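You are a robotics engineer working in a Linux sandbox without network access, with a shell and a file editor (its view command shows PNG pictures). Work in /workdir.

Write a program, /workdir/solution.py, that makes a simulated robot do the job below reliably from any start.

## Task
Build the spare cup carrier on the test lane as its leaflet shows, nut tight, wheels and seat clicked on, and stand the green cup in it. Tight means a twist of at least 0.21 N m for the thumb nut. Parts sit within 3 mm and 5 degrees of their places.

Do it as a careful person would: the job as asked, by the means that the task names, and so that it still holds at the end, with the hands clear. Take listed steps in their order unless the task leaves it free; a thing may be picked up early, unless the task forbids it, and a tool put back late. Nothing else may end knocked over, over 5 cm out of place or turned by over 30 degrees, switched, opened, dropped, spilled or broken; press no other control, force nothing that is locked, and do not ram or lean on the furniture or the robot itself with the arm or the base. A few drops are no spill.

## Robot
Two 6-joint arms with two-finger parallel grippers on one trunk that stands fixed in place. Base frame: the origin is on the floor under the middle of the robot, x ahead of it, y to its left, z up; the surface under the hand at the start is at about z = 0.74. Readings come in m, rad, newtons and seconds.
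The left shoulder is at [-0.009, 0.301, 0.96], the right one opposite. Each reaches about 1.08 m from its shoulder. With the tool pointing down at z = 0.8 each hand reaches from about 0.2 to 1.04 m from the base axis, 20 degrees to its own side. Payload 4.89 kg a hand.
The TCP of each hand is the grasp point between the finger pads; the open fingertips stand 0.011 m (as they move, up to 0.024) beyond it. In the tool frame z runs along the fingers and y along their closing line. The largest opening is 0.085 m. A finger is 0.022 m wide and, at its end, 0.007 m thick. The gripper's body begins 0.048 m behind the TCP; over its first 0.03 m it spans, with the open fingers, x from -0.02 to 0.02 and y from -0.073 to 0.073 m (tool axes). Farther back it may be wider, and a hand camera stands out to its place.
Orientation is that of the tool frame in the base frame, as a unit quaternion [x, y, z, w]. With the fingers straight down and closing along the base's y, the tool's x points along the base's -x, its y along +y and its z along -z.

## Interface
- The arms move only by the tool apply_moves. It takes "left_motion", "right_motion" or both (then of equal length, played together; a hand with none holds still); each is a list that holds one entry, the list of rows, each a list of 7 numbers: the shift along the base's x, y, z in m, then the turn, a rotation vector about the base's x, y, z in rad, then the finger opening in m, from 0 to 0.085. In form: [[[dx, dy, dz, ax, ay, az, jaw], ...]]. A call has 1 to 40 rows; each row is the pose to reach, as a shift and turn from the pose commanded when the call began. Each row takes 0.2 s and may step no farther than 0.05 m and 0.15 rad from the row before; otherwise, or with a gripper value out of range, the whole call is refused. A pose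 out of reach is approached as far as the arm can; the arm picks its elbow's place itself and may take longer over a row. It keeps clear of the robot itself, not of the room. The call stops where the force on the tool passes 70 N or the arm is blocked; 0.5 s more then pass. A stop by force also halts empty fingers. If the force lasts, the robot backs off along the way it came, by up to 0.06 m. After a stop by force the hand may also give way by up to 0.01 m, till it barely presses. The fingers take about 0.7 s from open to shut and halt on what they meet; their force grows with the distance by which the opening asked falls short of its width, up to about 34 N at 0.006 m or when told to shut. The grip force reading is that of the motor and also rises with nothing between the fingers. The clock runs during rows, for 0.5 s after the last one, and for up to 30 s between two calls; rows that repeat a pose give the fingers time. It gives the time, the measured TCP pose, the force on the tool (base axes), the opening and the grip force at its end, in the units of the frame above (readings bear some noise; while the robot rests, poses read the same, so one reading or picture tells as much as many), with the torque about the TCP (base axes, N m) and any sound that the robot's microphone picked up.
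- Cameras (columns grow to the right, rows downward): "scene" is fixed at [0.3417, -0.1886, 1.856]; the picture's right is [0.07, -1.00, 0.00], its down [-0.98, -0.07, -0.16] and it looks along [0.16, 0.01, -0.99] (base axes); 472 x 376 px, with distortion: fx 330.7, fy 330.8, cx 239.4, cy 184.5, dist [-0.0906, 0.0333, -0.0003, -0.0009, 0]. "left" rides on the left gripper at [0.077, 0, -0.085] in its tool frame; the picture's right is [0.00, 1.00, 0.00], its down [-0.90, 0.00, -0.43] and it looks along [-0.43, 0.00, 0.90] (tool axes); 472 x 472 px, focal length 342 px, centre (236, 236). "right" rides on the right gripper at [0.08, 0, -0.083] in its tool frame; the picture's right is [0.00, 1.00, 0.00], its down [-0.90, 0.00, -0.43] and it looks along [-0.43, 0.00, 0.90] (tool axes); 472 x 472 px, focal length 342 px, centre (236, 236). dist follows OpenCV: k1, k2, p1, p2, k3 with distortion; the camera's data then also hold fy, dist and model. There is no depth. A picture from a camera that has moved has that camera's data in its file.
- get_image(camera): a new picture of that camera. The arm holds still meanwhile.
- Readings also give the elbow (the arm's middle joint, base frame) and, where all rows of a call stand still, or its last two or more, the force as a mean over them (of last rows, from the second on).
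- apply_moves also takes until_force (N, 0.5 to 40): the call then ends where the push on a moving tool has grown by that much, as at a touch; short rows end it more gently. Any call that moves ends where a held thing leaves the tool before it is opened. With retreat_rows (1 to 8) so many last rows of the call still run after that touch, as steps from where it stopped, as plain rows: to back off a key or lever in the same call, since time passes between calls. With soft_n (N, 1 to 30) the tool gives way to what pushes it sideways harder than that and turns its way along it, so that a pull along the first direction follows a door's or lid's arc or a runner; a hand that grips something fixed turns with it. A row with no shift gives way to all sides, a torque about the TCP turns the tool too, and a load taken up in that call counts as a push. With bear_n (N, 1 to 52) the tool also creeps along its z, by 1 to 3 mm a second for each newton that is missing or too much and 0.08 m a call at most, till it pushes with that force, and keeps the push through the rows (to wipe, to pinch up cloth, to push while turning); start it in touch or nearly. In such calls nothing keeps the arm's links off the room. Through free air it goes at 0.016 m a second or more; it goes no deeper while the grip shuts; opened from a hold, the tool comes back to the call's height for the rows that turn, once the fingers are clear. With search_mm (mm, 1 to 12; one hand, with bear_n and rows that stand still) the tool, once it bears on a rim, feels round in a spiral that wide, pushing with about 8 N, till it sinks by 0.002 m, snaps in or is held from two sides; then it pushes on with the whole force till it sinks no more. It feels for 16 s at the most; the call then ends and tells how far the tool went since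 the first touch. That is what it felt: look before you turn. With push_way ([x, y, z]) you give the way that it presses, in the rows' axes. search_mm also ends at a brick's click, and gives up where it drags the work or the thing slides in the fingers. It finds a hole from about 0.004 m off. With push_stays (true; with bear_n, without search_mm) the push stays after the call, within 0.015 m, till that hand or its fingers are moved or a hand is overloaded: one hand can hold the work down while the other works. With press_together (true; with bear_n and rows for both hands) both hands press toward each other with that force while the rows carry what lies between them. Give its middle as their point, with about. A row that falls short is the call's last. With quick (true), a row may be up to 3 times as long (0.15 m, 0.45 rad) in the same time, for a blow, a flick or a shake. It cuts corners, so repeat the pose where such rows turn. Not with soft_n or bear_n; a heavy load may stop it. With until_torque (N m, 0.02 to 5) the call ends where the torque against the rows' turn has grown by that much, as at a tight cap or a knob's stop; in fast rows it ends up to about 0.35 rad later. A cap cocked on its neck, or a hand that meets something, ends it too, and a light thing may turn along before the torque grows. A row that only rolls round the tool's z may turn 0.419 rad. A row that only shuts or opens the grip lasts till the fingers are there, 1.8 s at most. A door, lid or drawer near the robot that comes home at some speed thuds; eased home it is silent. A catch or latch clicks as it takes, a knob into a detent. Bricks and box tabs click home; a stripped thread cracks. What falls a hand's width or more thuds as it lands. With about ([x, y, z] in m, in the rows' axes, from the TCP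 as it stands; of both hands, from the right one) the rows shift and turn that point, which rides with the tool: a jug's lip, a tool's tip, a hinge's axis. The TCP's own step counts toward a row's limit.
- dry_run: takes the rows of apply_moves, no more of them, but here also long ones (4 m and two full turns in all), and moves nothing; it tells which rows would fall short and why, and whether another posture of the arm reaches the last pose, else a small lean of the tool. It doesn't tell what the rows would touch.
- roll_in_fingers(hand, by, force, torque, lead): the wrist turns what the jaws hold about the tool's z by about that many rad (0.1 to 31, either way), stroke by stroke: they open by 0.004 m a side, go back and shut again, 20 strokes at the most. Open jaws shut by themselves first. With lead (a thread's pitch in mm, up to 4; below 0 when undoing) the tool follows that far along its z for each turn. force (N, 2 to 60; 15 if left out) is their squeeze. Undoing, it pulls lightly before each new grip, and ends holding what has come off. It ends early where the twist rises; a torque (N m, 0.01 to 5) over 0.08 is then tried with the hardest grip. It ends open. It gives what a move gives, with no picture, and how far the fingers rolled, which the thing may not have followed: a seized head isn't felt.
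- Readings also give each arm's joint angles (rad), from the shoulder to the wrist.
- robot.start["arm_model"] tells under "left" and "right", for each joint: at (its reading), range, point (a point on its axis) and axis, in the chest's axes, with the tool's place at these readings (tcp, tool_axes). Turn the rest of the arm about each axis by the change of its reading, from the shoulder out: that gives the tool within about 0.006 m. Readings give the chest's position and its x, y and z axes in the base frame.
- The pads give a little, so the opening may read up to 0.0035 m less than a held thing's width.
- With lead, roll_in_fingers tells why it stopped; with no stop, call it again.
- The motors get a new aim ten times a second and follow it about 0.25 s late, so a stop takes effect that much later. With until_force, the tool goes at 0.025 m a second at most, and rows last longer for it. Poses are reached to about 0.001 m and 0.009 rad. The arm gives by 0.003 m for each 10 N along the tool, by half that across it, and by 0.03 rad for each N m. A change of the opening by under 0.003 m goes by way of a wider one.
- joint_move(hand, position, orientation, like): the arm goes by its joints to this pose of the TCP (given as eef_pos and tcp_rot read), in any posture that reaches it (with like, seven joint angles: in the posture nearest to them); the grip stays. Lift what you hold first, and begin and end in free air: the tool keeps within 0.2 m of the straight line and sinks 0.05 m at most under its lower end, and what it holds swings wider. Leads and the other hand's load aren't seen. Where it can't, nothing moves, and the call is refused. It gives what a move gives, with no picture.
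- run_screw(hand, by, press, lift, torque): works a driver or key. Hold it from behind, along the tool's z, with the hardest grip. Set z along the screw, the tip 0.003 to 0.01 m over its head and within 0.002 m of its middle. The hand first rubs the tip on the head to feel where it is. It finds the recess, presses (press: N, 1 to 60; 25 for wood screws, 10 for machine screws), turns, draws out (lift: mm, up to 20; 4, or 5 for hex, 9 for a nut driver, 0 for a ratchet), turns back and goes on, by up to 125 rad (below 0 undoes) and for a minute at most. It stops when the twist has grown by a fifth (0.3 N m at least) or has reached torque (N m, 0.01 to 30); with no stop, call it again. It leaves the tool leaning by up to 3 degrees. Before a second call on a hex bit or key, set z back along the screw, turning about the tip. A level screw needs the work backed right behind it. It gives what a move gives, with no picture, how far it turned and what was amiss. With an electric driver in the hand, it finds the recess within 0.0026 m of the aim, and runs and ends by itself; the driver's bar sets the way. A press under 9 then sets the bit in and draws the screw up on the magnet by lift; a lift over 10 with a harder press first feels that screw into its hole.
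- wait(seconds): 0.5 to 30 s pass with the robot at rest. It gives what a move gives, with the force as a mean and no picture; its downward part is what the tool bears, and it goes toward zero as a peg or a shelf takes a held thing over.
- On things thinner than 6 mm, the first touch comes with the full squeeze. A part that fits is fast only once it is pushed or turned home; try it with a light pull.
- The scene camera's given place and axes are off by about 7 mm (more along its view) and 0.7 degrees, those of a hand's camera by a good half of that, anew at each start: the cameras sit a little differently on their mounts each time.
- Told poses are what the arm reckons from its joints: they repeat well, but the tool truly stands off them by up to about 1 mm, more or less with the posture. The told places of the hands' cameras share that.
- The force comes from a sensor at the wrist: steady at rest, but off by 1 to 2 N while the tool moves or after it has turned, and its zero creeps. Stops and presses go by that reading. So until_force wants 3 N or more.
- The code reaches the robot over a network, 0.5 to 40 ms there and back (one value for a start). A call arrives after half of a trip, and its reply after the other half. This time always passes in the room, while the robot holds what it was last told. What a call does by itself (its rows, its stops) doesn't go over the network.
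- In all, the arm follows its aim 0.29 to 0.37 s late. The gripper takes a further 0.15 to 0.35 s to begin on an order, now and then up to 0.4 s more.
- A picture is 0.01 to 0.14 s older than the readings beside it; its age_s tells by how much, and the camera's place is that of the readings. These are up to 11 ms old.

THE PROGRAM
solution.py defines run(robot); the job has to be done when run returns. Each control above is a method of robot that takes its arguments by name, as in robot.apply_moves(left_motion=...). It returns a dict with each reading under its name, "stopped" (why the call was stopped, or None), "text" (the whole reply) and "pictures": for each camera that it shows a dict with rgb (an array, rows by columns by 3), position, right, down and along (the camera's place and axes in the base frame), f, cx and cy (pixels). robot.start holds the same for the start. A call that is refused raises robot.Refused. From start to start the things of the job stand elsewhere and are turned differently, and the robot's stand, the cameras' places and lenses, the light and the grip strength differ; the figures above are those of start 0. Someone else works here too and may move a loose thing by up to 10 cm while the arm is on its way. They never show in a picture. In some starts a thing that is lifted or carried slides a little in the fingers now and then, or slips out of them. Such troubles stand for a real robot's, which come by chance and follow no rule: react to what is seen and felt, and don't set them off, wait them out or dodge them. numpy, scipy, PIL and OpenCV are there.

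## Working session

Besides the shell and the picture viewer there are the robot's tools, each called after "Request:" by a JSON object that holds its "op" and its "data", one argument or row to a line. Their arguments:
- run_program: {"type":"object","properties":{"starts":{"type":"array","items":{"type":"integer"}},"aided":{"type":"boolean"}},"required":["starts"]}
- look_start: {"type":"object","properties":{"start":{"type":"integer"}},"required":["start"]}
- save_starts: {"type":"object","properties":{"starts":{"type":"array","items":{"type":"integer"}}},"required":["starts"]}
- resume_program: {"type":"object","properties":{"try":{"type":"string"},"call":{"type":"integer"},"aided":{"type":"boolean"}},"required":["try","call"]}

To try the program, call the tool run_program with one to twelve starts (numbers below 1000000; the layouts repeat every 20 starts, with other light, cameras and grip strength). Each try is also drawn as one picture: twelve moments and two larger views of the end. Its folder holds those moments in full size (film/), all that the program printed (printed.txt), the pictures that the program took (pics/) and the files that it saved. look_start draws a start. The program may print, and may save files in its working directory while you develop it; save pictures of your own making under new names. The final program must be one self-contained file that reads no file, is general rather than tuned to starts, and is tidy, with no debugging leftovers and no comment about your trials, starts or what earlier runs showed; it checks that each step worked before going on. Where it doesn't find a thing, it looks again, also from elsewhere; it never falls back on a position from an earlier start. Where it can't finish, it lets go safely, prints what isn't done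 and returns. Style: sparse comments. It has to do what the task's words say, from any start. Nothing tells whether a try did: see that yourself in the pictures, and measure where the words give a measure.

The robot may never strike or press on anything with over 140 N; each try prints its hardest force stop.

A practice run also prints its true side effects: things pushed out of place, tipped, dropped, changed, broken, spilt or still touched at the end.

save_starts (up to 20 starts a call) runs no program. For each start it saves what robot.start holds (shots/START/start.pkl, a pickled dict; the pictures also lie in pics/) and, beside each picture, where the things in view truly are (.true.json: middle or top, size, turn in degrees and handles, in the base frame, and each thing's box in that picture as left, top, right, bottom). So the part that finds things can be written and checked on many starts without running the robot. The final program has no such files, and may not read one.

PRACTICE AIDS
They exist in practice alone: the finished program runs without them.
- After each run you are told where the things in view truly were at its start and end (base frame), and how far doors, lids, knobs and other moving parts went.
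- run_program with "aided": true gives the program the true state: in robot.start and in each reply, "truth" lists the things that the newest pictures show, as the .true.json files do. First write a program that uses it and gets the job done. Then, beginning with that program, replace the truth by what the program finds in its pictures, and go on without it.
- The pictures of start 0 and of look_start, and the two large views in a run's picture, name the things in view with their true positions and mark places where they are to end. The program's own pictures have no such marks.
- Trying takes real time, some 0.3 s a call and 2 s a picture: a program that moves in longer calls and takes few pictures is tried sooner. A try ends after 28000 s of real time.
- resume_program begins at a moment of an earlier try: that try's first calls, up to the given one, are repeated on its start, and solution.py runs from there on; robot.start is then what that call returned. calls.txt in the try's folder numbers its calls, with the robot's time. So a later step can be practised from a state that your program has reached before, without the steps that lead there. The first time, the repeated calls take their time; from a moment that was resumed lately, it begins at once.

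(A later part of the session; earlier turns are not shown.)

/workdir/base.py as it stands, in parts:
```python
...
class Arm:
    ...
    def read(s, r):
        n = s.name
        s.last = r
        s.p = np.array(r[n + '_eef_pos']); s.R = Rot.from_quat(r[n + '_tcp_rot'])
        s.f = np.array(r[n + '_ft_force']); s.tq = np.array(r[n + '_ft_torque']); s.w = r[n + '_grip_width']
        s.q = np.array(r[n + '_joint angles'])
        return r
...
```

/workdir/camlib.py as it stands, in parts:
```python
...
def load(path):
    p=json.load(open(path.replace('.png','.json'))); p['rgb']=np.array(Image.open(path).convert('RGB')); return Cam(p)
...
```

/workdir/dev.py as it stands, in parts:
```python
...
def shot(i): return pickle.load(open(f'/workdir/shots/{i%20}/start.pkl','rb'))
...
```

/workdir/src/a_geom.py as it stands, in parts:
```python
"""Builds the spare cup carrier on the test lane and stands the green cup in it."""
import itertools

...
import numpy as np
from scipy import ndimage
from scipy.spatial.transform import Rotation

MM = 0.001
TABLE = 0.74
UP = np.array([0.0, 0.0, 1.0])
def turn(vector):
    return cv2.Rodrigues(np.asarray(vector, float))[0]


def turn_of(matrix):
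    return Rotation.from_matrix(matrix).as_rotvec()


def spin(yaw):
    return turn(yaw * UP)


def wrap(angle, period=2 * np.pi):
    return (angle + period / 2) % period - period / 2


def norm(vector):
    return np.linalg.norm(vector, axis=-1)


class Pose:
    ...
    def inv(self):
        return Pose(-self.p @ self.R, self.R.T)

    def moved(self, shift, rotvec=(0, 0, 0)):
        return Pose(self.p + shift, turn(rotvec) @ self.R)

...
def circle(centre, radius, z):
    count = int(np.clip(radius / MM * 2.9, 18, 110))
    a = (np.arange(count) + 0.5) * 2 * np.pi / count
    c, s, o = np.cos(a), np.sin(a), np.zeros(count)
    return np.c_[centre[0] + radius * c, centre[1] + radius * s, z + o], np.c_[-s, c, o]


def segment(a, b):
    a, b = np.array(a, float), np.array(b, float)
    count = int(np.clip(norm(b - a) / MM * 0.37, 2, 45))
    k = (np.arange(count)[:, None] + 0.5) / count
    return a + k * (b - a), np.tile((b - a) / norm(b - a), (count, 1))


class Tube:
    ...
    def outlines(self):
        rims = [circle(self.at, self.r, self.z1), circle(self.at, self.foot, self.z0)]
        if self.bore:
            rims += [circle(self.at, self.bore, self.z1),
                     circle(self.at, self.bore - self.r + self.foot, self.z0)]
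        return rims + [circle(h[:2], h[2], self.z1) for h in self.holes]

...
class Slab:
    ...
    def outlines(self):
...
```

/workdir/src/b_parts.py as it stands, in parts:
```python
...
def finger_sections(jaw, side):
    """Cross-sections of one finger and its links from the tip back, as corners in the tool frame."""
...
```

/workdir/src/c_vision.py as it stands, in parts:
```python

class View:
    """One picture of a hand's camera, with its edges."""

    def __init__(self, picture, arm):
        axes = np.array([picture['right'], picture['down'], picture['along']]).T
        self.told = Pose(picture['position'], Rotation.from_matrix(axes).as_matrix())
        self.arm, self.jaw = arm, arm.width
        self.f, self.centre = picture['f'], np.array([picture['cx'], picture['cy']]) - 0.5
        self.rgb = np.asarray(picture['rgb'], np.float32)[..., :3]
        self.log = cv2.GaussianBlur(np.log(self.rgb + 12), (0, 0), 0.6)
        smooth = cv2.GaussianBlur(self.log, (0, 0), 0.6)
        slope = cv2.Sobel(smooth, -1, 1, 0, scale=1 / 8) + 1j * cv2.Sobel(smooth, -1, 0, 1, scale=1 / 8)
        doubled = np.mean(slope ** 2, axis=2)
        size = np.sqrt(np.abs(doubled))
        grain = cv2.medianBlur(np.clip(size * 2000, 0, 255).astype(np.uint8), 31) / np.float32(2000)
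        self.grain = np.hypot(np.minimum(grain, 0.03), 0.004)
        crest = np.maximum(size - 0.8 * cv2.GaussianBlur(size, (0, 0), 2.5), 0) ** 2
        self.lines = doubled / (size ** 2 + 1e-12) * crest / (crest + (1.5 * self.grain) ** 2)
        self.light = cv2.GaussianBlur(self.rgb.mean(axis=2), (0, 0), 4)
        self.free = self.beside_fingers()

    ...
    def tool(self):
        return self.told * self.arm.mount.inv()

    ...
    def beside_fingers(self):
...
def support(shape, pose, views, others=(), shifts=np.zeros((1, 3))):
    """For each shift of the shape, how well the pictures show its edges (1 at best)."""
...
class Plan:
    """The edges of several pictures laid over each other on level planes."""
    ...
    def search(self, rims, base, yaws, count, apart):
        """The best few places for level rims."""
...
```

View /workdir/m1.png

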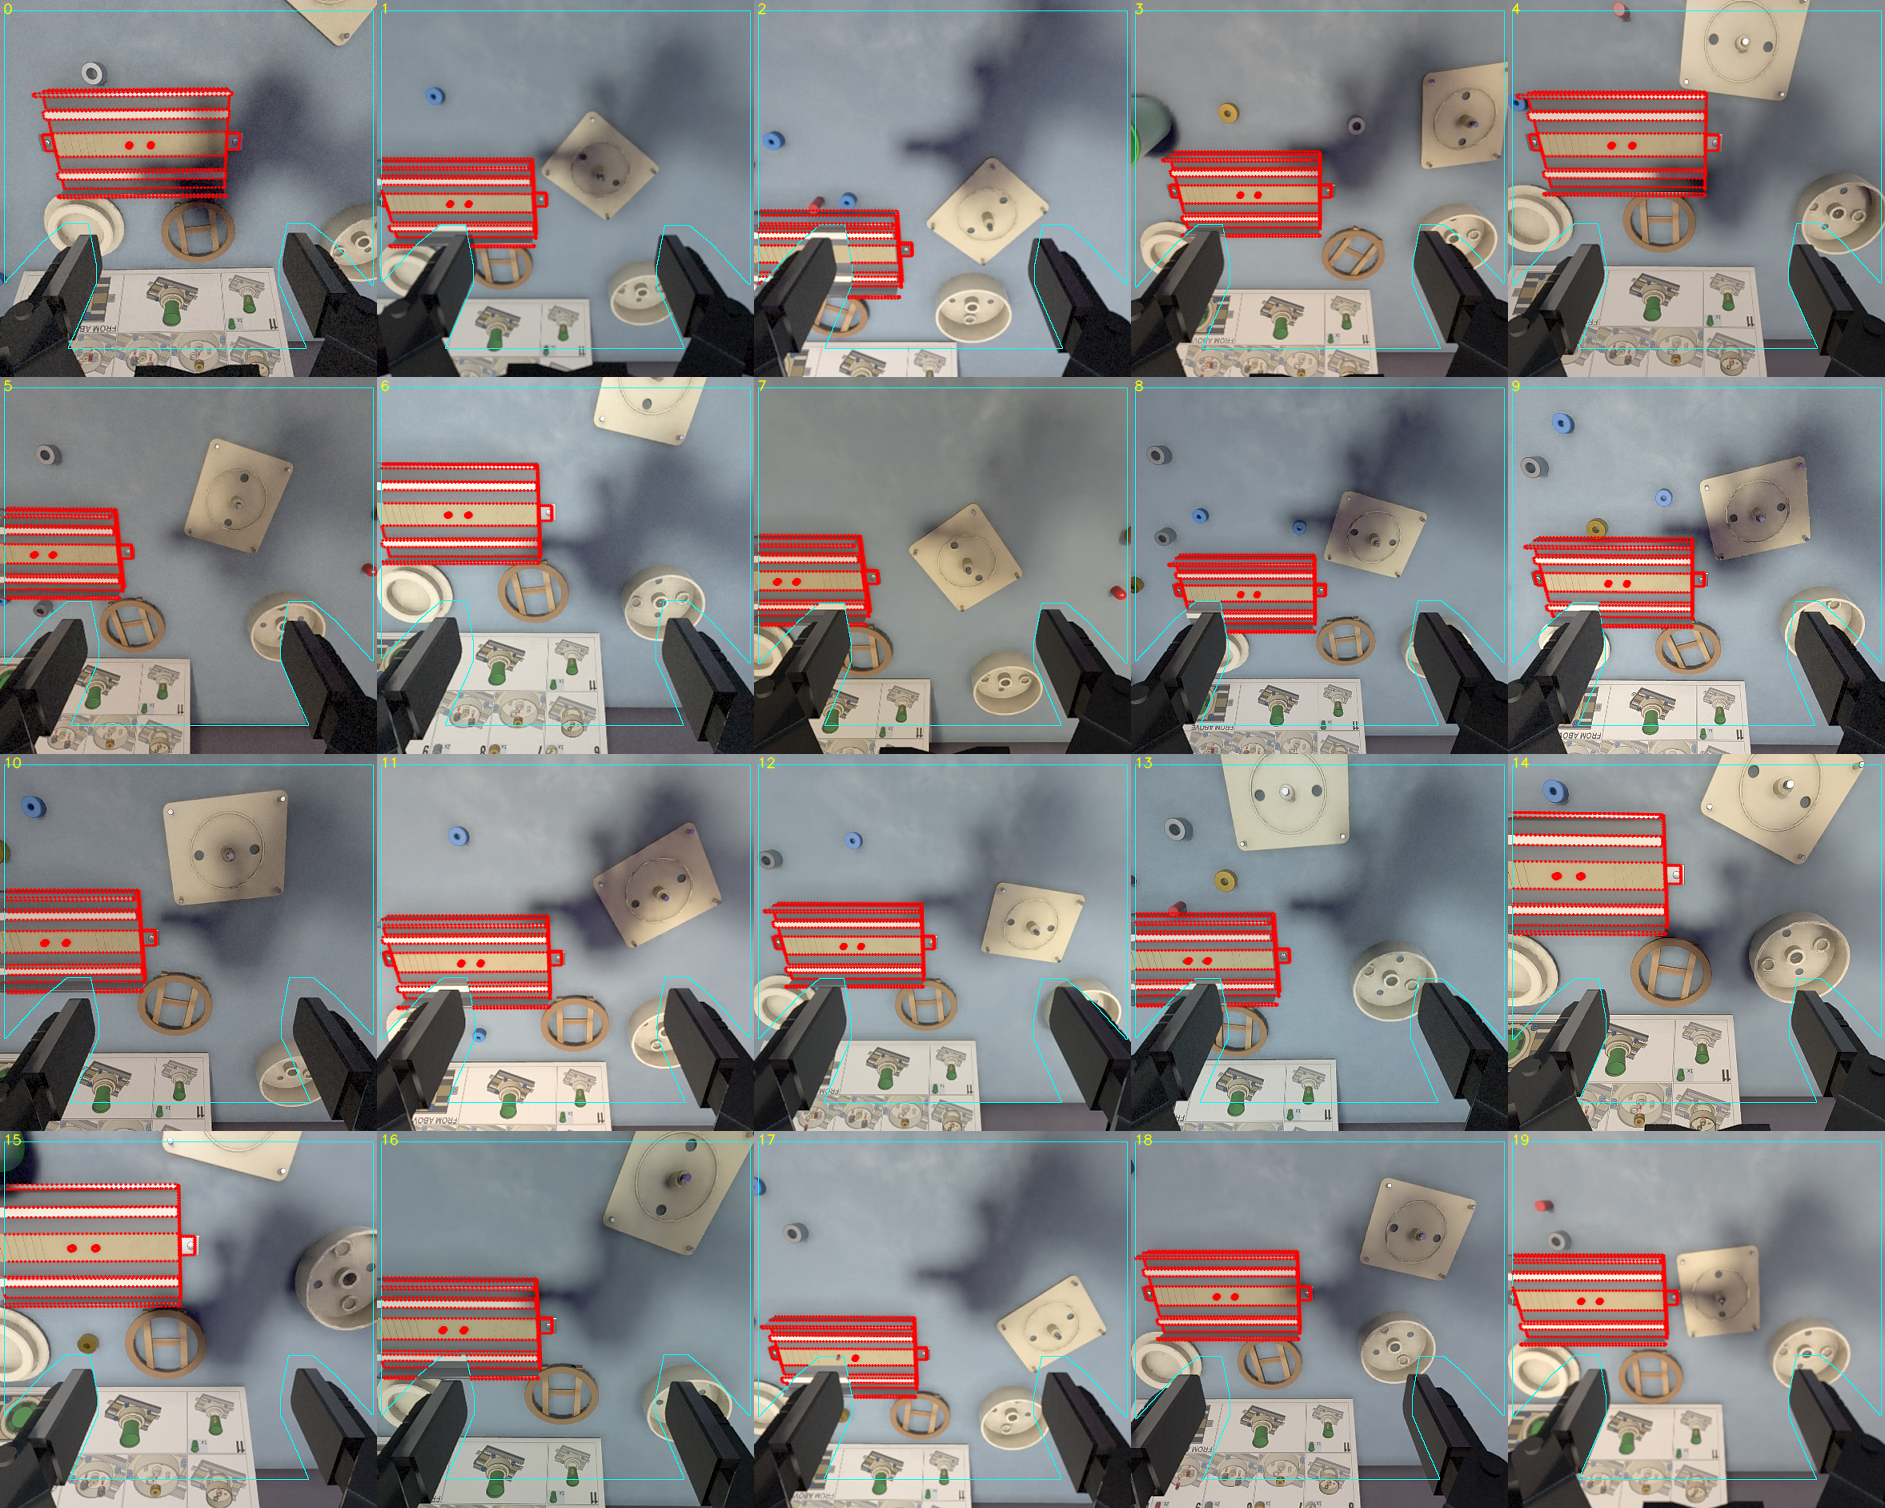

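```bash
cd /workdir; head -40 runs/008_start0/printed.txt | cut -c1-330; grep -h -o "stop stopped.*" runs/00*/printed.txt | cut -c1-200 | sort | uniq -c | sort -rn | head; head -12 runs/008_start0/calls.txt | cut -c1-250; ls runs/008_start0 runs/008_start0/pics | head -30; grep -n "roll\|twist" runs/007_start0/printed.txt | cut -c1-600
```

```text
(0, 0, 0) [ 0.   0.  -0.1] [0.    1.    0.001 0.001]
(0, 0, 0) [ 0.   0.  -0.1] [0.    1.    0.001 0.001]
(1, 0, 0) [-0.1  0.1 -0.2] [0.    1.    0.001 0.001]
(1, 0, 0) [ 0.4  0.3 -0.2] [0.    1.    0.001 0.001]
(1, 0, 0) [0.2 0.1 0. ] [0.    1.    0.001 0.001]
(-1, 0, 0) [0.2 0.4 0. ] [0.    1.    0.001 0.001]
(-1, 0, 0) [ 0.1  0.2 -0.2] [0.    1.    0.001 0.001]
(-1, 0, 0) [ 0.1  0.  -0.1] [0.    1.    0.001 0.001]
(0, 1, 0) [ 0.1  0.2 -0.1] [0.    1.    0.001 0.001]
(0, 1, 0) [-0.1  0.1 -0.2] [0.    1.    0.001 0.001]
(0, -1, 0) [-0.1  0.3 -0.4] [0.    1.    0.001 0.001]
(0, -1, 0) [ 0.2  0.2 -0.1] [0.    1.    0.001 0.001]
(0, 0, -10) [ 0.4  0.3 -0.4] [0.    1.    0.001 0.001]
(0, 0, -10) [0.1 0.4 0.1] [0.    1.    0.001 0.001]
(0, 0, 10) [0.4 0.2 0.1] [0.    1.    0.001 0.001]
(0, 0, 10) [ 0.   0.2 -0.2] [0.    1.    0.001 0.001]
(0.3, 0, 0) [-0.2  0.2 -0.2] [0.    1.    0.001 0.001]
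(0.3, 0, 0) [-0.5  0.2 -0.1] [0.    1.    0.001 0.001]
(0.3, 0, 0) [ 0.5  0.5 -0.3] [0.    1.    0.001 0.001]
(0, 0, 0) [ 0.5  0.5 -0.3] [0.    1.    0.001 0.001]
(50, 0, 0) [0.2 0.6 0. ] [0.    1.    0.001 0.   ]
(0, 0, 0) [ 0.   0.3 -0.2] [0.    1.    0.001 0.001]
(-50, 0, 0) [-0.3 -0.2 -0.8] [0.    1.    0.001 0.002]
(0, 0, 0) [ 0.1  0.  -0.4] [0.    1.    0.001 0.001]
   truth ballast weight [0.496, -0.137, 0.751] -125.0 0 [0.74, 0.762]
   truth ballast weight [0.496, -0.137, 0.751] -125.0 0 [0.74, 0.762]
down t 368.1 p [-86.1 -47.2  32.2] f [-0.6  0.4  0.2] tq [-0.07 -0.08  0.01] w 0.0405 g 0.2 stop  ['hardest press of base, trunk or arm so far: 53 N', 'stops so far: 6']
grip t 369.5 p [-86.  -47.2  32.3] f [-0.1  0.2  0.3] tq [-0.06 -0.04  0.01] w 0.0249 g 33.8 stop  ['hardest press of base, trunk or arm so far: 53 N', 'stops so far: 6']
lift t 370.7 p [-87.2 -48.  128.8] f [-0.4  0.2 -0.7] tq [-0.04 -0.05  0.  ] w 0.0249 g 33.9 stop  ['hardest press of base, trunk or arm so far: 53 N', 'stops so far: 6']
weight hover t 375.0 p [ 1.5 32.2 99.1] f [ 3.1 -1.7  1. ] tq [ 0.21  0.35 -0.05] w 0.0249 g 33.6 stop  ['hardest press of base, trunk or arm so far: 53 N', 'stops so far: 6']
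weight touch (want 71.5) t 377.3 p [ 1.7 33.2 72.7] f [-0.1  0.3  0.3] tq [-0.01  0.01  0.  ] w 0.0249 g 34.2 stop stopped in row 8 (right hand): the force on the tool changed by as much as was asked; the  ['hardest press of base, trunk or arm so far: 53 N', 'stops so far: 6']
open t 378.5 p [ 1.7 33.1 72.8] f [-0.1  0.   0. ] tq [ 0.   -0.02  0.  ] w 0.0308 g 0.0 stop  ['hardest press of base, trunk or arm so far: 53 N', 'stops so far: 6']
   truth ballast weight [0.584, -0.057, 0.791] -37.0 0 [0.78, 0.802]
   truth sensor slug [0.595, -0.409, 0.753] 137.0 0 [0.74, 0.766]
   truth sensor slug [0.595, -0.409, 0.753] 137.0 0 [0.74, 0.766]
down t 386.7 p [  12.9 -319.4   35.9] f [-3.7  1.8 -1.3] tq [-0.26 -0.41  0.07] w 0.0308 g 0.0 stop  ['hardest press of base, trunk or arm so far: 53 N', 'stops so far: 6']
grip t 387.9 p [  12.9 -319.3   35.8] f [-3.4  2.  -1. ] tq [-0.28 -0.39  0.06] w 0.0141 g 34.0 stop  ['hardest press of base, trunk or arm so far: 53 N', 'stops so far: 6']
lift t 389.2 p [  12.5 -319.3  160. ] f [-3.2  1.7 -2.2] tq [-0.25 -0.36  0.06] w 0.0141 g 33.7 stop  ['hardest press of base, trunk or arm so far: 53 N', 'stops so far: 6']
slug hover t 393.4 p [-37.8   1.8  90.7] f [-3.6  1.6 -1.7] tq [-0.22 -0.43  0.05] w 0.0141 g 33.6 stop  ['hardest press of base, trunk or arm so far: 53 N', 'stops so far: 6']
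slug touch (want 75.5) t 395.1 p [-37.2   0.8  76.1] f [0.3 0.  0.4] tq [0.02 0.01 0.01] w 0.0141 g 33.8 stop stopped in row 5 (right hand): the force on the tool changed by as much as was asked; the  ['hardest press of base, trunk or arm so far: 53 N', 'stops so far: 6']
      3 stop stopped in row 5 (right hand): the force on the tool changed by as much as was asked; the  ['hardest press of base, trunk or arm so far: 53 N', 'stops so far: 6']
      2 stop stopped in row 16 (right hand): the force on the tool changed by as much as was asked; the commanded pose now lies on the row's line, as far along as the tool got ["stopped in row 16 (right hand)
      1 stop stopped in row 8 (right hand): the force on the tool changed by as much as was asked; the  ['hardest press of base, trunk or arm so far: 53 N', 'stops so far: 6']
      1 stop stopped in row 8 (left hand): the force on the tool changed by as much as was asked; the c ['hardest press of base, trunk or arm so far: 53 N', 'stops so far: 6']
      1 stop stopped in row 7 (right hand): the force on the tool changed by as much as was asked; the  ['heard: snap']
      1 stop stopped in row 6 (right hand): it sank and bears again, or is held from two sides; the commanded pose is now the measured one ['the right tool went since the first touch: [0.0008, -0.0017, -0.006
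      1 stop stopped in row 5 (right hand): the force on the tool changed by as much as was asked; the commanded pose now lies on the row's line, as far along as the tool got ["stopped in row 5 (right hand): 
      1 stop stopped in row 5 (right hand): the force on the tool changed by as much as was asked; the  []
      1 stop stopped in row 5 (right hand): the force on the tool changed by as much as was asked; the  ['heard: snap', 'hardest press of base, trunk or arm so far: 53 N', 'stops so far: 6']
      1 stop stopped in row 3 (right hand): the force on the tool changed by as much as was asked; the commanded pose now lies on the row's line, as far along as the tool got ["stopped in row 3 (right hand): 
1 2.6 s apply_moves
2 3.4 s apply_moves
3 5.4 s apply_moves
4 5.4 s get_image
5 6.6 s apply_moves
6 6.6 s get_image
7 7.4 s apply_moves
8 8.4 s apply_moves
9 9.2 s apply_moves
10 10.9 s apply_moves
11 12.1 s apply_moves
12 15.3 s apply_moves
runs/008_start0:
calls.txt
film
film.png
pics
printed.txt
solution.py

runs/008_start0/pics:
193_right.json
193_right.png
195_right.json
195_right.png
204_right.json
204_right.png
209_right.json
209_right.png
212_right.json
212_right.png
214_right.json
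214_right.png
223_right.json
223_right.png
227_right.json
227_right.png
231_right.json
231_right.png
233_right.json
233_right.png
242_right.json
65:roll t 242.0 p [-0.9 -0.1 85.4] f [-5.2  2.8 -1.7] tq [-0.39 -0.62  0.09] w 0.0412 g 0.0 stop  ['hardest press of base, trunk or arm so far: 53 N', 'stops so far: 6', 'fingers rolled: 17.977', 'strokes: 7']
76:fingers rolled: 17.977
79:roll t 304.2 p [ 0.  -0.2 83.4] f [-4.7  2.6 -1.8] tq [-0.38 -0.53  0.1 ] w 0.0412 g 0.1 stop  ['hardest press of base, trunk or arm so far: 53 N', 'stops so far: 6', 'fingers rolled: 15.708', 'strokes: 6']
90:fingers rolled: 15.708
93:roll t 341.1 p [-0.3 -0.5 82.5] f [-0.3 -0.1 -0.4] tq [ 0.   -0.07  0.  ] w 0.0416 g 0.1 stop the twist at the wrist rose to the torque asked for ['hardest press of base, trunk or arm so far: 53 N', 'stops so far: 6', 'fingers rolled: 4.503', 'strokes: 4']
102:fingers rolled: 4.503
104:stopped: the twist at the wrist rose to the torque asked for
```

```bash
cd /workdir; cat > src/d_arm.py <<'E'


class Trouble(Exception):
    """Something went otherwise than planned."""


OPEN = 0.085
DOWN = np.diag([-1.0, 1.0, -1.0])
BALL = np.array([way for way in itertools.product((-1, 0, 1), repeat=3) if np.abs(way).sum() in (1, 3)], float)
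BALL /= norm(BALL)[:, None]


def attitude(yaw, lean=0.0, roll=0.0):
    """The tool pointing down, leant about its closing line (camera up) and rolled across it."""
    return spin(yaw) @ turn([roll, 0, 0]) @ turn([0, lean, 0]) @ DOWN


def swing_and_yaw(R):
    axis = np.cross(-UP, R[:, 2])
    swing = axis / max(norm(axis), 1e-9) * np.arctan2(norm(axis), -R[2, 2])
    return swing, Pose((0, 0, 0), turn(-swing) @ R @ DOWN).yaw


def straight(start, end, step=0.04):
    shift, rotvec = end.p - start.p, turn_of(end.R @ start.R.T)
    count = int(max(1, np.ceil(norm(shift) / step), np.ceil(norm(rotvec) / 0.1)))
    return [start.moved(shift * k / count, rotvec * k / count) for k in range(1, count + 1)]


def sweep(start, end, laps, timing):
    """A straight way on which the tool turns early, evenly or late, with some extra laps of yaw."""
    (swing0, yaw0), (swing1, yaw1) = swing_and_yaw(start.R), swing_and_yaw(end.R)
    yaw = wrap(yaw1 - yaw0) + 2 * np.pi * laps
    share = 1.0 if timing == 0 else 0.5
    count = int(max(1, np.ceil(norm(end.p - start.p) / 0.035), np.ceil((abs(yaw) + norm(swing1 - swing0)) / 0.13 / share)))
    poses = []
    for k in np.arange(1, count + 1) / count:
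        done = np.clip((k - 0.5 * (timing > 0)) / share, 0, 1)
        R = turn(swing0 + done * (swing1 - swing0)) @ attitude(yaw0 + done * yaw)
        poses.append(Pose(start.p + k * (end.p - start.p), R))
    return poses


@functools.lru_cache(None)
def hand_points(jaw_mm):
    """Points on the fingers, and on the rest of the gripper, in the tool frame."""
    points = []
    for side in SIDES:
        cuts = finger_sections(jaw_mm * MM, side)
        for low, high in zip(cuts, cuts[1:]):
            for k in np.arange(0, 1, 4 * MM / (low[0, 2] - high[0, 2])):
                a, b, c, d = low + k * (high - low)
                for s, t in itertools.product(np.linspace(0, 1, 3), np.linspace(0, 1, 7)):
                    if s != 0.5 or t in (0, 1) or not points or (k == 0 and low is cuts[0]):
                        points.append((a + s * (b - a)) * (1 - t) + (d + s * (c - d)) * t)
    palm = [(x, y, -48) for x in (-20, 0, 20) for y in np.linspace(-40, 40, 7)]
    balls = [np.add(at, radius * BALL) for at, radius in
             [((0, 0, -100), 42), ((0, 0, -135), 42), ((50, 0, -105), 18), ((84, 0, -97), 26)]]
    return np.array(points), np.vstack([palm, *balls]) * MM


class Arm:
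    def __init__(self, robot, side):
        self.robot, self.side = robot, side
        self.inward = 1 if side == 'right' else -1
        self.base = np.add(robot.start['chest position'], robot.start['arm_model'][side]['point'][0])
        self.note(robot.start)
        self.jaw = OPEN
        self.calibrated, self.mount_error = False, Pose((0, 0, 0))
        self.mount = self.pose.inv() * camera_pose(robot.start['pictures'][side])
        self.load = None

    def note(self, reply):
        side = self.side
        self.pose = self.aim = Pose(reply[side + '_eef_pos'], Rotation.from_quat(reply[side + '_tcp_rot']).as_matrix())
        self.width, self.stopped, self.text = reply[side + '_grip_width'], reply['stopped'], reply['text']

    def look(self):
        return View(self.robot.get_image(camera=self.side)['pictures'][self.side], self)

    def play(self, poses, **options):
        """Runs poses as the rows of one call and tells whether it came to their end."""
        rows = [[*map(float, pose.p - self.aim.p), *map(float, turn_of(pose.R @ self.aim.R.T)), float(self.jaw)]
                for pose in poses]
        self.note(self.robot.apply_moves(**{self.side + '_motion': [rows]}, **options))
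        if not self.stopped and 'bear_n' not in options and norm(self.pose.p - poses[-1].p) < 2 * MM:
            self.aim = poses[-1].moved(0.4 * (self.pose.p - poses[-1].p), 0.4 * turn_of(self.pose.R @ poses[-1].R.T))
        return not self.stopped

    def follow(self, poses, **options):
        while poses:
            angles = [norm(turn_of(pose.R @ self.aim.R.T)) for pose in poses[:40]]
            count = next((k for k, angle in enumerate(angles) if angle > 1.9), len(angles))
            if not self.play(poses[:count], **options):
                return False
            poses = poses[count:]
        return True

    def move(self, poses):
        if not self.follow(poses) or norm(self.pose.p - poses[-1].p) > 6 * MM:
            raise Trouble(f'the {self.side} arm did not get through ({self.stopped})')

    def feel(self, goal, force, step=2 * MM):
        """Moves to the goal until something is touched, and tells whether that happened."""
        return not self.follow(straight(self.aim, goal, step), until_force=force)

    def grip(self, jaw):
        self.jaw = jaw
        self.play([self.aim])

    def joints(self, pose):
        """The elbow and wrist points and the last joint's angle for a tool pose, or None out of reach."""
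        third = pose.p - 0.242 * pose.R[:, 2]
        x, y = (third - self.base)[:2]
        if np.hypot(x, y) < 0.25:
            return None
        heading = np.arctan2(y, x) - self.inward * np.arcsin(0.134 / np.hypot(x, y))
        ahead, across = spin(heading).T[:2]
        axis = np.cross(pose.R[:, 2], across)
        if norm(axis) < 0.35:
            return None
        axis /= norm(axis)
        second = third - 0.1 * axis
        first = second - self.inward * 0.127 * across
        out, up = (first - self.base) @ ahead, first[2] - self.base[2]
        stretch = np.hypot(out, up)
        twist = np.arctan2(np.cross(axis, pose.R[:, 0]) @ pose.R[:, 2], -axis @ pose.R[:, 0])
        if not 0.18 < stretch < 0.811 or abs(twist) > 2.98:
            return None
        rise = np.arctan2(up, out) + np.arccos((0.425 ** 2 + stretch ** 2 - 0.392 ** 2) / (0.85 * stretch))
        elbow = self.base + 0.425 * (np.cos(rise) * ahead + np.sin(rise) * UP)
        spine = [elbow + k * (first - elbow) for k in np.linspace(0, 1, 7)]
        spine += [(first + second) / 2, second, second - 0.015 * axis, third, third - 0.015 * pose.R[:, 2],
                  third + 0.06 * pose.R[:, 2]]
        return np.array(spine), twist, stretch
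E
cat > src/e_room.py <<'E'


class Thing:
    def __init__(self, kind, pose):
        self.kind, self.shape, self.pose = kind, SHAPES[kind], pose
        self.fixed = False

    @property
    def body(self):
        return self.shape, self.pose


class Relief:
    """Height maps of all that stands in the room, widened by several margins."""
    LOW, SIZE = np.array([-0.1, -0.95]), (1500, 1800)

    def __init__(self, things, walls, leaflet, floor=TABLE):
        height = np.full(self.SIZE, floor, np.float32)
        for thing in things:
            self.draw(height, thing)
        for point, outward in walls:
            along = np.cross(UP, outward)
            self.fill(height, [point + a * along + b * outward for a in (-3, 3) for b in (-8 * MM, 3)], 3.0)
        if leaflet is not None:
            half = leaflet.shape.solids[0].half
            for up in np.arange(0, 2 * half[0], 5 * MM):
                strip = leaflet.pose([(up + a, s * (half[1] + 6 * MM), 0) for a in (-5 * MM, 0.1) for s in SIDES])
                self.fill(height, strip, leaflet.pose([up + 10 * MM, 0, 0])[2])
        self.close = cv2.dilate(height, cv2.getStructuringElement(cv2.MORPH_CROSS, (3, 3)))
        self.easy = cv2.dilate(height, cv2.getStructuringElement(cv2.MORPH_ELLIPSE, (9, 9)))
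        self.wide = cv2.dilate(height, np.ones((19, 19), np.uint8))
        self.aloft = cv2.dilate(height, np.ones((35, 35), np.uint8))
        for thing in things:
            if not thing.fixed:  # someone may have moved it since it was seen
                top = thing.pose(np.vstack([P for P, _ in thing.shape.rims]))[:, 2].max()
                self.fill(self.aloft, circle(thing.pose.p, thing.shape.reach + 0.11, 0)[0], top)

    def cells(self, P):
        return (np.asarray(P)[..., :2] - self.LOW) / MM

    def fill(self, height, outline, z, hole=None):
        cells = self.cells(outline)
        low = np.clip(np.floor(cells.min(axis=0)).astype(int), 0, self.SIZE)
        high = np.clip(np.ceil(cells.max(axis=0)).astype(int) + 1, 0, self.SIZE)
        if (high <= low).any():
            return
        mask = np.zeros(high - low, np.uint8)
        for points, value in ((outline, 1), (hole, 0)):
            if points is not None:
                corners = np.rint((self.cells(points) - low)[:, ::-1] * 8).astype(np.int32)
                cv2.fillConvexPoly(mask, cv2.convexHull(corners), value, shift=3)
        patch = height[low[0]:high[0], low[1]:high[1]]
        patch[mask > 0] = np.maximum(patch[mask > 0], z)

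    def draw(self, height, thing):
        for solid in thing.shape.solids:
            outline = thing.pose(np.vstack([P for P, _ in solid.outlines()]))
            hollow = getattr(solid, 'bore', 0) > 0.02 and thing.pose.tilt < 0.1
            hole = thing.pose(circle(solid.at, solid.bore - 0.5 * MM, solid.z1)[0]) if hollow else None
            self.fill(height, outline, outline[:, 2].max(), hole)

    def above(self, height, P):
        cells = np.clip(np.rint(self.cells(P)).astype(int), 0, np.subtract(self.SIZE, 1))
        return np.min(P[..., 2] - height[cells[..., 0], cells[..., 1]])

    def admits(self, arm, pose, jaw):
        """What it costs to have the hand at this pose, or None where it cannot be."""
        joints = arm.joints(pose)
        if joints is None or self.above(self.wide, joints[0][:, None] + 0.052 * BALL) < 5 * MM:
            return None
        fingers, rest = map(pose, hand_points(round(jaw / MM)))
        if self.above(self.close, fingers) < 0.3 * MM or self.above(self.wide, rest) < 3 * MM:
            return None
        cramped = self.above(self.easy, fingers) < 0.3 * MM
        return 0.6 * cramped + 20 * max(joints[2] - 0.79, 0) + max(abs(joints[1]) - 2.5, 0)

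    def lets_pass(self, arm, poses, aloft):
        fingers, rest = hand_points(round(max(arm.jaw, arm.width) / MM))
        hand = np.vstack([fingers[::9], rest[:21]])
        if arm.load:
            hand = np.vstack([hand, arm.load.in_hand(np.vstack([P[::3] for P, _ in arm.load.shape.rims]))])
        last = None
        for pose in poses:
            joints = arm.joints(pose)
            if joints is None or (last is not None and abs(joints[1] - last) > 1):
                return False
            last = joints[1]
            if self.above(self.easy, np.vstack([*(joints[0][:, None] + 0.05 * BALL), pose(rest)])) < 0:
                return False
            if aloft and (self.above(self.aloft, pose(hand)) < 12 * MM or self.above(self.aloft, pose(rest)) < 5 * MM):
                return False
        return True

    def way(self, arm, start, goal):
        """Poses that lead up, over everything and down to the goal, or None."""
        lowest = min(start.p[2], goal.p[2])
        for level in np.arange(lowest, max(start.p[2], goal.p[2], 1.0) + 0.02, 0.015):
            a, b = (pose.moved(max(level - pose.p[2], 0) * UP) for pose in (start, goal))
            if not (self.lets_pass(arm, [a], True) and self.lets_pass(arm, [b], True)):
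                continue
            up = straight(start, a, 0.025) if a.p[2] > start.p[2] else []
            down = straight(b, goal, 0.025) if b.p[2] > goal.p[2] else []
            for timing, laps in itertools.product((0, -1, 1), (0, -1, 1)):
                over = sweep(a, b, laps, timing)
                if (len(over) < 110 and self.lets_pass(arm, [a, *over], True)
                        and self.lets_pass(arm, [*up, a], False) and self.lets_pass(arm, [b, *down], False)):
                    return up + over + down
        return None
E
python3 - <<'E'
s=open('/workdir/src/a_geom.py').read()
s=s.replace("import itertools","import functools\nimport itertools").replace("from scipy import ndimage\n","from scipy import ndimage\nfrom scipy.optimize import least_squares\n")
open('/workdir/src/a_geom.py','w').write(s)
s=open('/workdir/src/c_vision.py').read()
s=s.replace('''class View:
''','''def camera_pose(picture):
    axes = np.array([picture['right'], picture['down'], picture['along']]).T
    return Pose(picture['position'], Rotation.from_matrix(axes).as_matrix())


class View:
''').replace('''        axes = np.array([picture['right'], picture['down'], picture['along']]).T
        self.told = Pose(picture['position'], Rotation.from_matrix(axes).as_matrix())
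        self.arm, self.jaw = arm, arm.width
''','''        self.told, self.arm, self.jaw = camera_pose(picture), arm, arm.width
''')
open('/workdir/src/c_vision.py','w').write(s)
E
cat > t3.py <<'E'
from dev import *
class Rb: pass
for i in range(0,20,2):
    r=Rb(); r.start=shot(i)
    for side in('left','right'):
        A=Arm(r,side); j=A.joints(A.pose)
        print(i,side,j[0][0].round(3),r.start[side+'_elbow'],round(j[1],3),r.start[side+'_joint angles'][6],round(j[2],3),(j[0][6]-[0,0,.96]).round(3),r.start['arm_model'][side]['point'][4])
print([len(x) for x in hand_points(30)])
E
python3 t3.py
```

```text
0 left [0.211 0.332 1.347] [0.2079, 0.3261, 1.347] 0.527 0.527 0.629 [0.537 0.134 0.294] [0.5372, 0.1342, 0.2945]
0 right [-0.096 -0.373  1.352] [-0.094, -0.3662, 1.3521] 0.292 -0.293 0.393 [ 0.275 -0.478  0.323] [0.2751, -0.4776, 0.323]
2 left [0.23  0.364 1.345] [0.2281, 0.3572, 1.3451] 0.319 0.319 0.623 [0.586 0.239 0.28 ] [0.586, 0.2385, 0.2797]
2 right [ 0.022 -0.414  1.383] [0.0231, -0.4069, 1.3831] 0.169 -0.171 0.48 [ 0.4   -0.471  0.336] [0.3994, -0.4711, 0.3358]
4 left [0.214 0.327 1.345] [0.2099, 0.321, 1.3449] 0.544 0.545 0.645 [0.539 0.122 0.311] [0.5395, 0.1218, 0.3115]
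4 right [-0.145 -0.264  1.298] [-0.1409, -0.258, 1.2981] 0.649 -0.649 0.36 [ 0.171 -0.496  0.334] [0.1707, -0.4956, 0.3345]
6 left [0.165 0.375 1.369] [0.1618, 0.3689, 1.369] 0.408 0.407 0.599 [0.515 0.217 0.332] [0.5153, 0.2167, 0.3319]
6 right [-0.131 -0.329  1.329] [-0.128, -0.322, 1.3289] 0.447 -0.449 0.394 [ 0.226 -0.491  0.35 ] [0.2252, -0.4913, 0.3503]
8 left [0.176 0.365 1.365] [0.1731, 0.358, 1.3651] 0.449 0.447 0.631 [0.524 0.19  0.36 ] [0.5243, 0.1897, 0.3599]
8 right [ 0.06  -0.42   1.385] [0.062, -0.413, 1.385] 0.258 -0.257 0.467 [ 0.417 -0.505  0.288] [0.4174, -0.5054, 0.2882]
10 left [0.159 0.383 1.372] [0.1562, 0.3761, 1.3721] 0.363 0.361 0.558 [0.504 0.245 0.289] [0.5044, 0.2449, 0.2889]
10 right [ 0.016 -0.416  1.383] [0.017, -0.4091, 1.3831] 0.097 -0.098 0.442 [ 0.387 -0.444  0.297] [0.3863, -0.4447, 0.2966]
12 left [0.164 0.375 1.37 ] [0.1609, 0.3689, 1.37] 0.41 0.41 0.614 [0.517 0.214 0.354] [0.5164, 0.2138, 0.3544]
12 right [-0.065 -0.397  1.365] [-0.064, -0.3898, 1.3652] 0.179 -0.178 0.424 [ 0.316 -0.459  0.336] [0.3154, -0.459, 0.3357]
14 left [0.242 0.353 1.338] [0.239, 0.3461, 1.338] 0.353 0.353 0.634 [0.594 0.216 0.274] [0.5939, 0.2157, 0.2739]
14 right [-0.089 -0.381  1.356] [-0.0881, -0.374, 1.3561] 0.255 -0.257 0.409 [ 0.287 -0.472  0.336] [0.2869, -0.4727, 0.3366]
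16 left [0.236 0.355 1.341] [0.234, 0.3482, 1.3409] 0.356 0.356 0.635 [0.59  0.216 0.284] [0.5902, 0.2159, 0.2842]
16 right [-0.106 -0.352  1.345] [-0.1029, -0.3461, 1.3451] 0.391 -0.389 0.334 [ 0.243 -0.488  0.27 ] [0.2434, -0.4874, 0.2705]
18 left [0.168 0.372 1.368] [0.165, 0.365, 1.3679] 0.422 0.422 0.621 [0.519 0.205 0.359] [0.5191, 0.2049, 0.3592]
18 right [-0.069 -0.388  1.364] [-0.068, -0.382, 1.3641] 0.24 -0.241 0.366 [ 0.293 -0.47   0.278] [0.2932, -0.4699, 0.2784]
[928, 77]
```

```bash
cd /workdir; cat > src/f_bench.py <<'E'


LANE = SHAPES['lane']
ATTITUDES = [attitude(*np.radians(angles)) for angles in
             itertools.product(np.arange(0, 360, 20), (-20, -2, 18, 38), (-22, 0, 22))]


def angle_between(A, B):
    return np.arccos(np.clip((np.sum(A * B) - 1) / 2, -1, 1))


def match_lane(view, pose):
    """Where one picture puts the lane, starting from a place up to 0.03 m off, and how sure that is."""
    for reach, step in ((30 * MM, 1.5 * MM), (6 * MM, 1 * MM)):
        grid = np.arange(-reach, reach + 1e-6, step)
        shifts = np.array(list(itertools.product(grid, grid[np.abs(grid) < 0.02], (-6 * MM, 0, 6 * MM)))) @ pose.R.T
        pose = pose.moved(shifts[support(LANE, pose, [view], shifts=shifts).argmax()])
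        pose, H = fit(LANE, pose, [view], [.01, .01, .01, .02, .02, .05], spans=(4, 3, 2, 2))
        along = np.outer(np.arange(-0.03, 0.03, 0.5 * MM), pose.R[:, 0])
        pose = pose.moved(along[support(LANE, pose, [view], shifts=along).argmax()])
        pose, H = fit(LANE, pose, [view], [.01, .01, .01, .02, .02, .05], spans=(2.5, 2, 1.5, 1.5))
        if support(LANE, pose, [view])[0] > 0.5:
            break
    return pose, H, support(LANE, pose, [view])[0]


class Bench:
    """Knows where things stand and takes the hands about among them."""

    def __init__(self, robot):
        self.robot = robot
        self.left, self.right = self.arms = Arm(robot, 'left'), Arm(robot, 'right')
        self.views = [View(robot.start['pictures'][arm.side], arm) for arm in self.arms]
        self.things, self.walls = [], []
        self.lane = self.leaflet = self.active = None
        self.lane_for = {}
        self.floor = TABLE + 0.11
        self.drawn = None, None

    @property
    def relief(self):
        standing = [thing for thing in self.things if all(arm.load is not thing for arm in self.arms)]
        state = [thing.pose for thing in standing], self.floor, id(self.walls)
        if state != self.drawn[0]:
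            self.drawn = state, Relief(standing, self.walls, self.leaflet, self.floor)
        return self.drawn[1]

    def home(self, arm):
        return Pose(arm.base + [0.3, 0.14 * arm.inward - 0.08, 0.08], attitude(0))

    def route(self, arm, goal):
        relief = self.relief
        poses = relief.way(arm, arm.aim, goal)
        for yaw in (0, -1.5, 1.5):
            if poses is None:
                stop = Pose(arm.base + [0.42, 0.24 * arm.inward, 0.02], attitude(yaw))
                first = relief.way(arm, arm.aim, stop)
                second = first and relief.way(arm, stop, goal)
                poses = first + second if second else None
        return poses

    def park(self, arm):
        poses = self.route(arm, self.home(arm))
        if poses is None:
            raise Trouble(f'the {arm.side} arm finds no way back')
        arm.move(poses)
        self.active = None

    def engage(self, arm):
        if self.active not in (None, arm):
            self.park(self.active)
        self.active = arm

    def travel(self, arm, goal):
        self.engage(arm)
        poses = self.route(arm, goal)
        if poses is None:
            raise Trouble(f'the {arm.side} arm finds no free way')
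        arm.move(poses)

    def look_at(self, arm, target, distance, like=None, steer=0.25, unlike=(), slant=0.0):
        """Takes a picture of a point from about this far, with the tool turned about as asked."""
        self.engage(arm)
        like = arm.aim.R if like is None else like
        camera = arm.mount * arm.mount_error
        options = []
        for R, extra in itertools.product(ATTITUDES, (0, 0.04, 0.09)):
            ray = R @ camera.R @ [0, -0.12, 0.993]
            pose = Pose(target - (distance + extra) * ray - R @ camera.p, R)
            cost = 2.5 * (np.arccos(-ray[2]) - slant) ** 2 + steer * angle_between(R, like) + 8 * extra
            cost += sum(2 * max(1.3 - angle_between(R, view.tool.R), 0) for view in unlike)
            options.append((cost, pose))
        relief, tries = self.relief, 0
        for _, pose in sorted(options, key=lambda option: option[0]):
            if relief.admits(arm, pose, OPEN) is None or not relief.lets_pass(arm, [pose], True):
                continue
            if not arm.load:
                arm.jaw = OPEN
            poses, tries = self.route(arm, pose), tries + 1
            if poses:
                arm.move(poses)
                return arm.look()
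            if tries > 8:
                break
        raise Trouble(f'the {arm.side} hand finds no place to look from')

    def find_lane(self):
        for shift in [None, (0, -0.1, 0.02), (0.1, 0, 0.02), (-0.15, 0.15, 0)]:
            if shift:
                self.left.move(straight(self.left.aim, self.left.aim.moved(shift)))
                self.views.append(self.left.look())
            view = self.views[-1 if shift else 0]
            plan = Plan([view], view.pose.p[:2] - [0.2, 0.45], view.pose.p[:2] + [0.55, 0.45], 3 * MM)
            places = plan.search(LANE.tops, TABLE, np.radians(np.arange(2, 180, 4)), 2, 0.05)
            pose, _, score = max((match_lane(view, pose) for _, pose in places), key=lambda m: m[2], default=(0, 0, 0))
            if score > 0.42:
                yaw = np.pi / 2 + wrap(pose.yaw - np.pi / 2, np.pi)
                self.lane = Thing('lane', Pose([*pose.p[:2], TABLE], spin(yaw)))
                self.lane.fixed = True
                self.things.append(self.lane)
                return
        raise Trouble('the test lane was not found')

    def find_lines(self, views, low, high, length, yaw):
        plan = Plan(views, self.lane.pose.p[:2] + low, self.lane.pose.p[:2] + high, 2 * MM)
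        return plan.search([segment((-length / 2, 0, 0), (length / 2, 0, 0))], TABLE,
                           yaw + np.radians([-1, 0, 1]), 12, 0.03)

    def find_walls(self, views):
        """Takes the table's right edge and the top of the leaflet as limits for the arms."""
        along, back = self.lane.pose.R[:, 0], -self.lane.pose.R[:, 1]
        lines = self.find_lines(views, (-0.4, -0.9), (0.4, -0.3), 0.24, self.lane.pose.yaw + np.pi / 2)
        edges = [pose.p for score, pose in lines if score > max(0.3, 0.75 * lines[0][0])]
        self.walls = [(max(edges, key=lambda p: p @ along), -along)] if edges else self.walls[:1]
        if self.leaflet:
            self.walls.append((self.leaflet.pose([2 * self.leaflet.shape.solids[0].half[0], 0, 0]) - 0.015 * back, back))

    def calibrate(self, arm):
        """Finds how the camera really sits on the hand, from pictures of the lane from all sides."""
        middle = self.lane.pose.p + 0.02 * UP
        heading = np.arctan2(*(middle - arm.base)[1::-1])
        sights = []
        for twist, lean in ((0, 0), (-1.4, 0.65), (-2.6, 0.3), (-1.2, 0), (0, 0.6), (1.4, 0), (2.6, 0.3), (1.4, 0.6), (0, 0.3)):
            view = self.look_at(arm, middle, 0.23, attitude(heading + twist, lean), steer=6, unlike=self.views[-1:])
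            self.views.append(view)
            pose, H, score = match_lane(view, self.lane.pose)
            if score > 0.42:
                spread = np.linalg.inv(H) + np.diag([0.15 * MM] * 3 + [1e-3] * 3) ** 2
                sights.append((view, pose, np.linalg.cholesky(np.linalg.inv(spread)).T))
        if len(sights) < 4:
            raise Trouble(f'the {arm.side} camera does not see the lane well')

        def misfit(x):
            error, lane = Pose(x[:3], turn(x[3:6])), self.lane.pose.moved(x[6:9], x[9:])
            terms = [x / [.006, .006, .006, .012, .012, .012, .02, .02, .0004, .002, .002, .05]]
            for view, pose, weight in sights:
                expected = view.pose * (view.told * error).inv() * lane
                terms.append(weight @ np.r_[expected.p - pose.p, turn_of(expected.R @ pose.R.T)])
            return np.concatenate(terms)

        x = least_squares(misfit, np.zeros(12), x_scale=1e-3).x
        x = least_squares(misfit, x, x_scale=1e-3, loss='cauchy', f_scale=2.5).x
        arm.mount_error, arm.calibrated = Pose(x[:3], turn(x[3:6])), True
        self.lane.pose = self.lane_for[arm] = self.lane.pose.moved([*x[6:8], 0], x[11] * UP)
        for view in self.views:
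            view.free = view.beside_fingers()

    def survey(self):
        self.find_lane()
        self.find_walls(self.views[1:2])
        for arm, spots in ((self.left, [(0.14, 0.05), (0.16, 0.3), (-0.14, 0.28), (-0.17, 0.03)]),
                           (self.right, [(-0.17, -0.12), (0.16, -0.12), (0.2, -0.35), (0.02, -0.33), (-0.17, -0.35)])):
            self.calibrate(arm)
            for spot in spots:
                self.views.append(self.look_at(arm, self.lane.pose.p + [*spot, 0], 0.37, steer=0.1))
E
cat > src/z_debug.py <<'E'


import pickle, time, traceback
np.set_printoptions(precision=4, suppress=True, linewidth=170)
class Proxy:
    def __init__(s, robot):
        s.r, s.n, s.start, s.Refused = robot, 0, robot.start, robot.Refused
        s.truth = {}; s.t = 0
    def __getattr__(s, name):
        def call(**kw):
            r = getattr(s.r, name)(**kw); s.n += 1; s.t = r.get('t', s.t); s.last = r
            if r.get('stopped') and 'as much as was asked' not in r['stopped']: print('   !!', s.n, name, r['stopped'])
            for l in r['text'].split('\n'):
                if l.startswith('heard'): print('   !!', s.n, l)
            return r
        return call
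VIEWS = []
_init = View.__init__
def init(s, picture, arm):
    _init(s, picture, arm); s.n = arm.robot.n; s.truth = arm.robot.last.get('truth') if s.n else None
    VIEWS.append((s.n, arm.side, s.jaw, s.truth))
View.__init__ = init
def run(robot):
    P = Proxy(robot); B = None; t0 = time.process_time()
    try:
        B = Bench(P); B.survey()
        B.park(B.active)
    except Exception: traceback.print_exc(); print(traceback.format_exc())
    print('calls', P.n, 'sim', P.t, 'cpu', time.process_time() - t0, 'walls', B.walls)
    for a in B.arms: print(a.side, a.mount_error.p / MM, turn_of(a.mount_error.R) / MM, a in B.lane_for and (B.lane_for[a].p, np.degrees(B.lane_for[a].yaw)))
    pickle.dump(dict(views=VIEWS, arms={a.side: (a.mount.p, a.mount.R, a.mount_error.p, a.mount_error.R) for a in B.arms}, lane=(B.lane.pose.p, B.lane.pose.R)), open('meta.pkl', 'wb'))
E
cat > build.sh <<'E'
#!/bin/bash
# ./build.sh [final]
cd /workdir
if [ "$1" = final ]; then cat src/[a-y]_*.py > solution.py; else cat src/[a-z]_*.py > solution.py; fi
python3 -m py_compile solution.py && wc -l solution.py
E
chmod +x build.sh; ./build.sh
cat > t4.py <<'E'
from dev import *
class Rb: pass
for i in range(20):
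    r=Rb(); r.start=shot(i); t=time.time()
    B=Bench(r); B.find_lane(); t1=time.time(); B.find_walls(B.views[1:2])
    w=B.route(B.right,B.home(B.right)); w2=B.route(B.left,B.home(B.left))
    print(i,B.lane.pose.p,round(np.degrees(B.lane.pose.yaw),1),[w_[0]-B.lane.pose.p for w_ in B.walls],round(t1-t,1),round(time.time()-t1,1),w and len(w),w2 and len(w2),B.relief.admits(B.right,B.right.pose,OPEN))
E
python3 t4.py
```

```text
852 solution.py
0 [ 0.5851 -0.0891  0.74  ] 90.5 [array([-0.234, -0.498,  0.   ])] 4.5 0.2 2 9 0.0
1 [ 0.6861 -0.1396  0.74  ] 90.0 [array([-0.204, -0.496,  0.   ])] 4.8 0.1 4 8 0.0
2 [ 0.8328 -0.0955  0.74  ] 90.0 [array([-0.16 , -0.492,  0.   ])] 3.7 0.1 5 9 0.0
3 [ 0.6799 -0.1389  0.74  ] 90.1 [array([ 0.032, -0.5  ,  0.   ])] 4.2 0.2 5 9 0.0
4 [ 0.5888 -0.1392  0.74  ] 90.1 [array([-0.308, -0.488,  0.   ])] 4.0 0.1 3 9 0.0
5 [ 0.6305 -0.0888  0.74  ] 89.2 [array([ 0.36 , -0.502,  0.   ])] 3.8 0.1 None 6 None
6 [ 0.5805 -0.0896  0.74  ] 89.9 [array([ 0.288, -0.498,  0.   ])] 3.7 0.1 2 7 0.0
7 [ 0.7298 -0.087   0.74  ] 89.6 [array([-0.066, -0.504,  0.   ])] 3.4 0.1 5 8 0.0
8 [ 0.7309 -0.0907  0.74  ] 90.0 [array([-0.226, -0.498,  0.   ])] 3.6 0.1 6 8 0.0
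9 [ 0.6812 -0.1879  0.74  ] 89.7 [array([-0.146, -0.498,  0.   ])] 4.7 0.1 3 10 0.0
10 [ 0.6339 -0.0881  0.74  ] 90.4 [array([-0.026, -0.504,  0.   ])] 4.3 0.1 5 7 0.0
11 [ 0.6782 -0.0897  0.74  ] 89.9 [array([ 0.294, -0.49 ,  0.   ])] 4.6 0.1 6 8 0.0
12 [ 0.6752 -0.0884  0.74  ] 89.8 [array([-0.062, -0.506,  0.   ])] 4.6 0.1 3 8 0.0
13 [ 0.6771 -0.1421  0.74  ] 90.0 [array([-0.334, -0.498,  0.   ])] 4.4 0.1 2 8 0.0
14 [ 0.6348 -0.0902  0.74  ] 89.4 [array([-0.184, -0.504,  0.   ])] 4.1 0.1 2 10 0.0
15 [ 0.6315 -0.0873  0.74  ] 90.3 [array([-0.092, -0.504,  0.   ])] 3.5 0.1 2 10 0.0
16 [ 0.7329 -0.0884  0.74  ] 89.8 [array([-0.234, -0.496,  0.   ])] 3.5 0.1 3 9 0.0
17 [ 0.7318 -0.0882  0.74  ] 89.5 [array([ 0.25 , -0.506,  0.   ])] 3.7 0.1 5 7 None
18 [ 0.6313 -0.0984  0.74  ] 89.8 [array([-0.068, -0.492,  0.   ])] 4.0 0.1 3 8 0.0
19 [ 0.637  -0.1395  0.74  ] 89.7 [array([ 0.186, -0.498,  0.   ])] 3.6 0.1 3 8 0.0
```

```bash
cd /workdir; python3 - <<'E'
s=open('src/f_bench.py').read()
a=s.index("    def route(self"); b=s.index("    def park(self")
s=s[:a]+'''    def route(self, arm, goal):
        relief, start, escape = self.relief, arm.aim, []
        for k in range(1, 5):
            if not relief.lets_pass(arm, [start], False):
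                start = arm.aim.moved([-0.005 * k, 0.012 * k * arm.inward, 0.012 * k])
                escape.append(start)
        poses = relief.way(arm, start, goal)
        for yaw in (0, -1.5, 1.5):
            if poses is None:
                stop = Pose(arm.base + [0.42, 0.24 * arm.inward, 0.02], attitude(yaw))
                first = relief.way(arm, start, stop)
                second = first and relief.way(arm, stop, goal)
                poses = first + second if second else None
        return poses and escape + poses

'''+s[b:]
open('src/f_bench.py','w').write(s)
E
./build.sh
```

```text
856 solution.py
```

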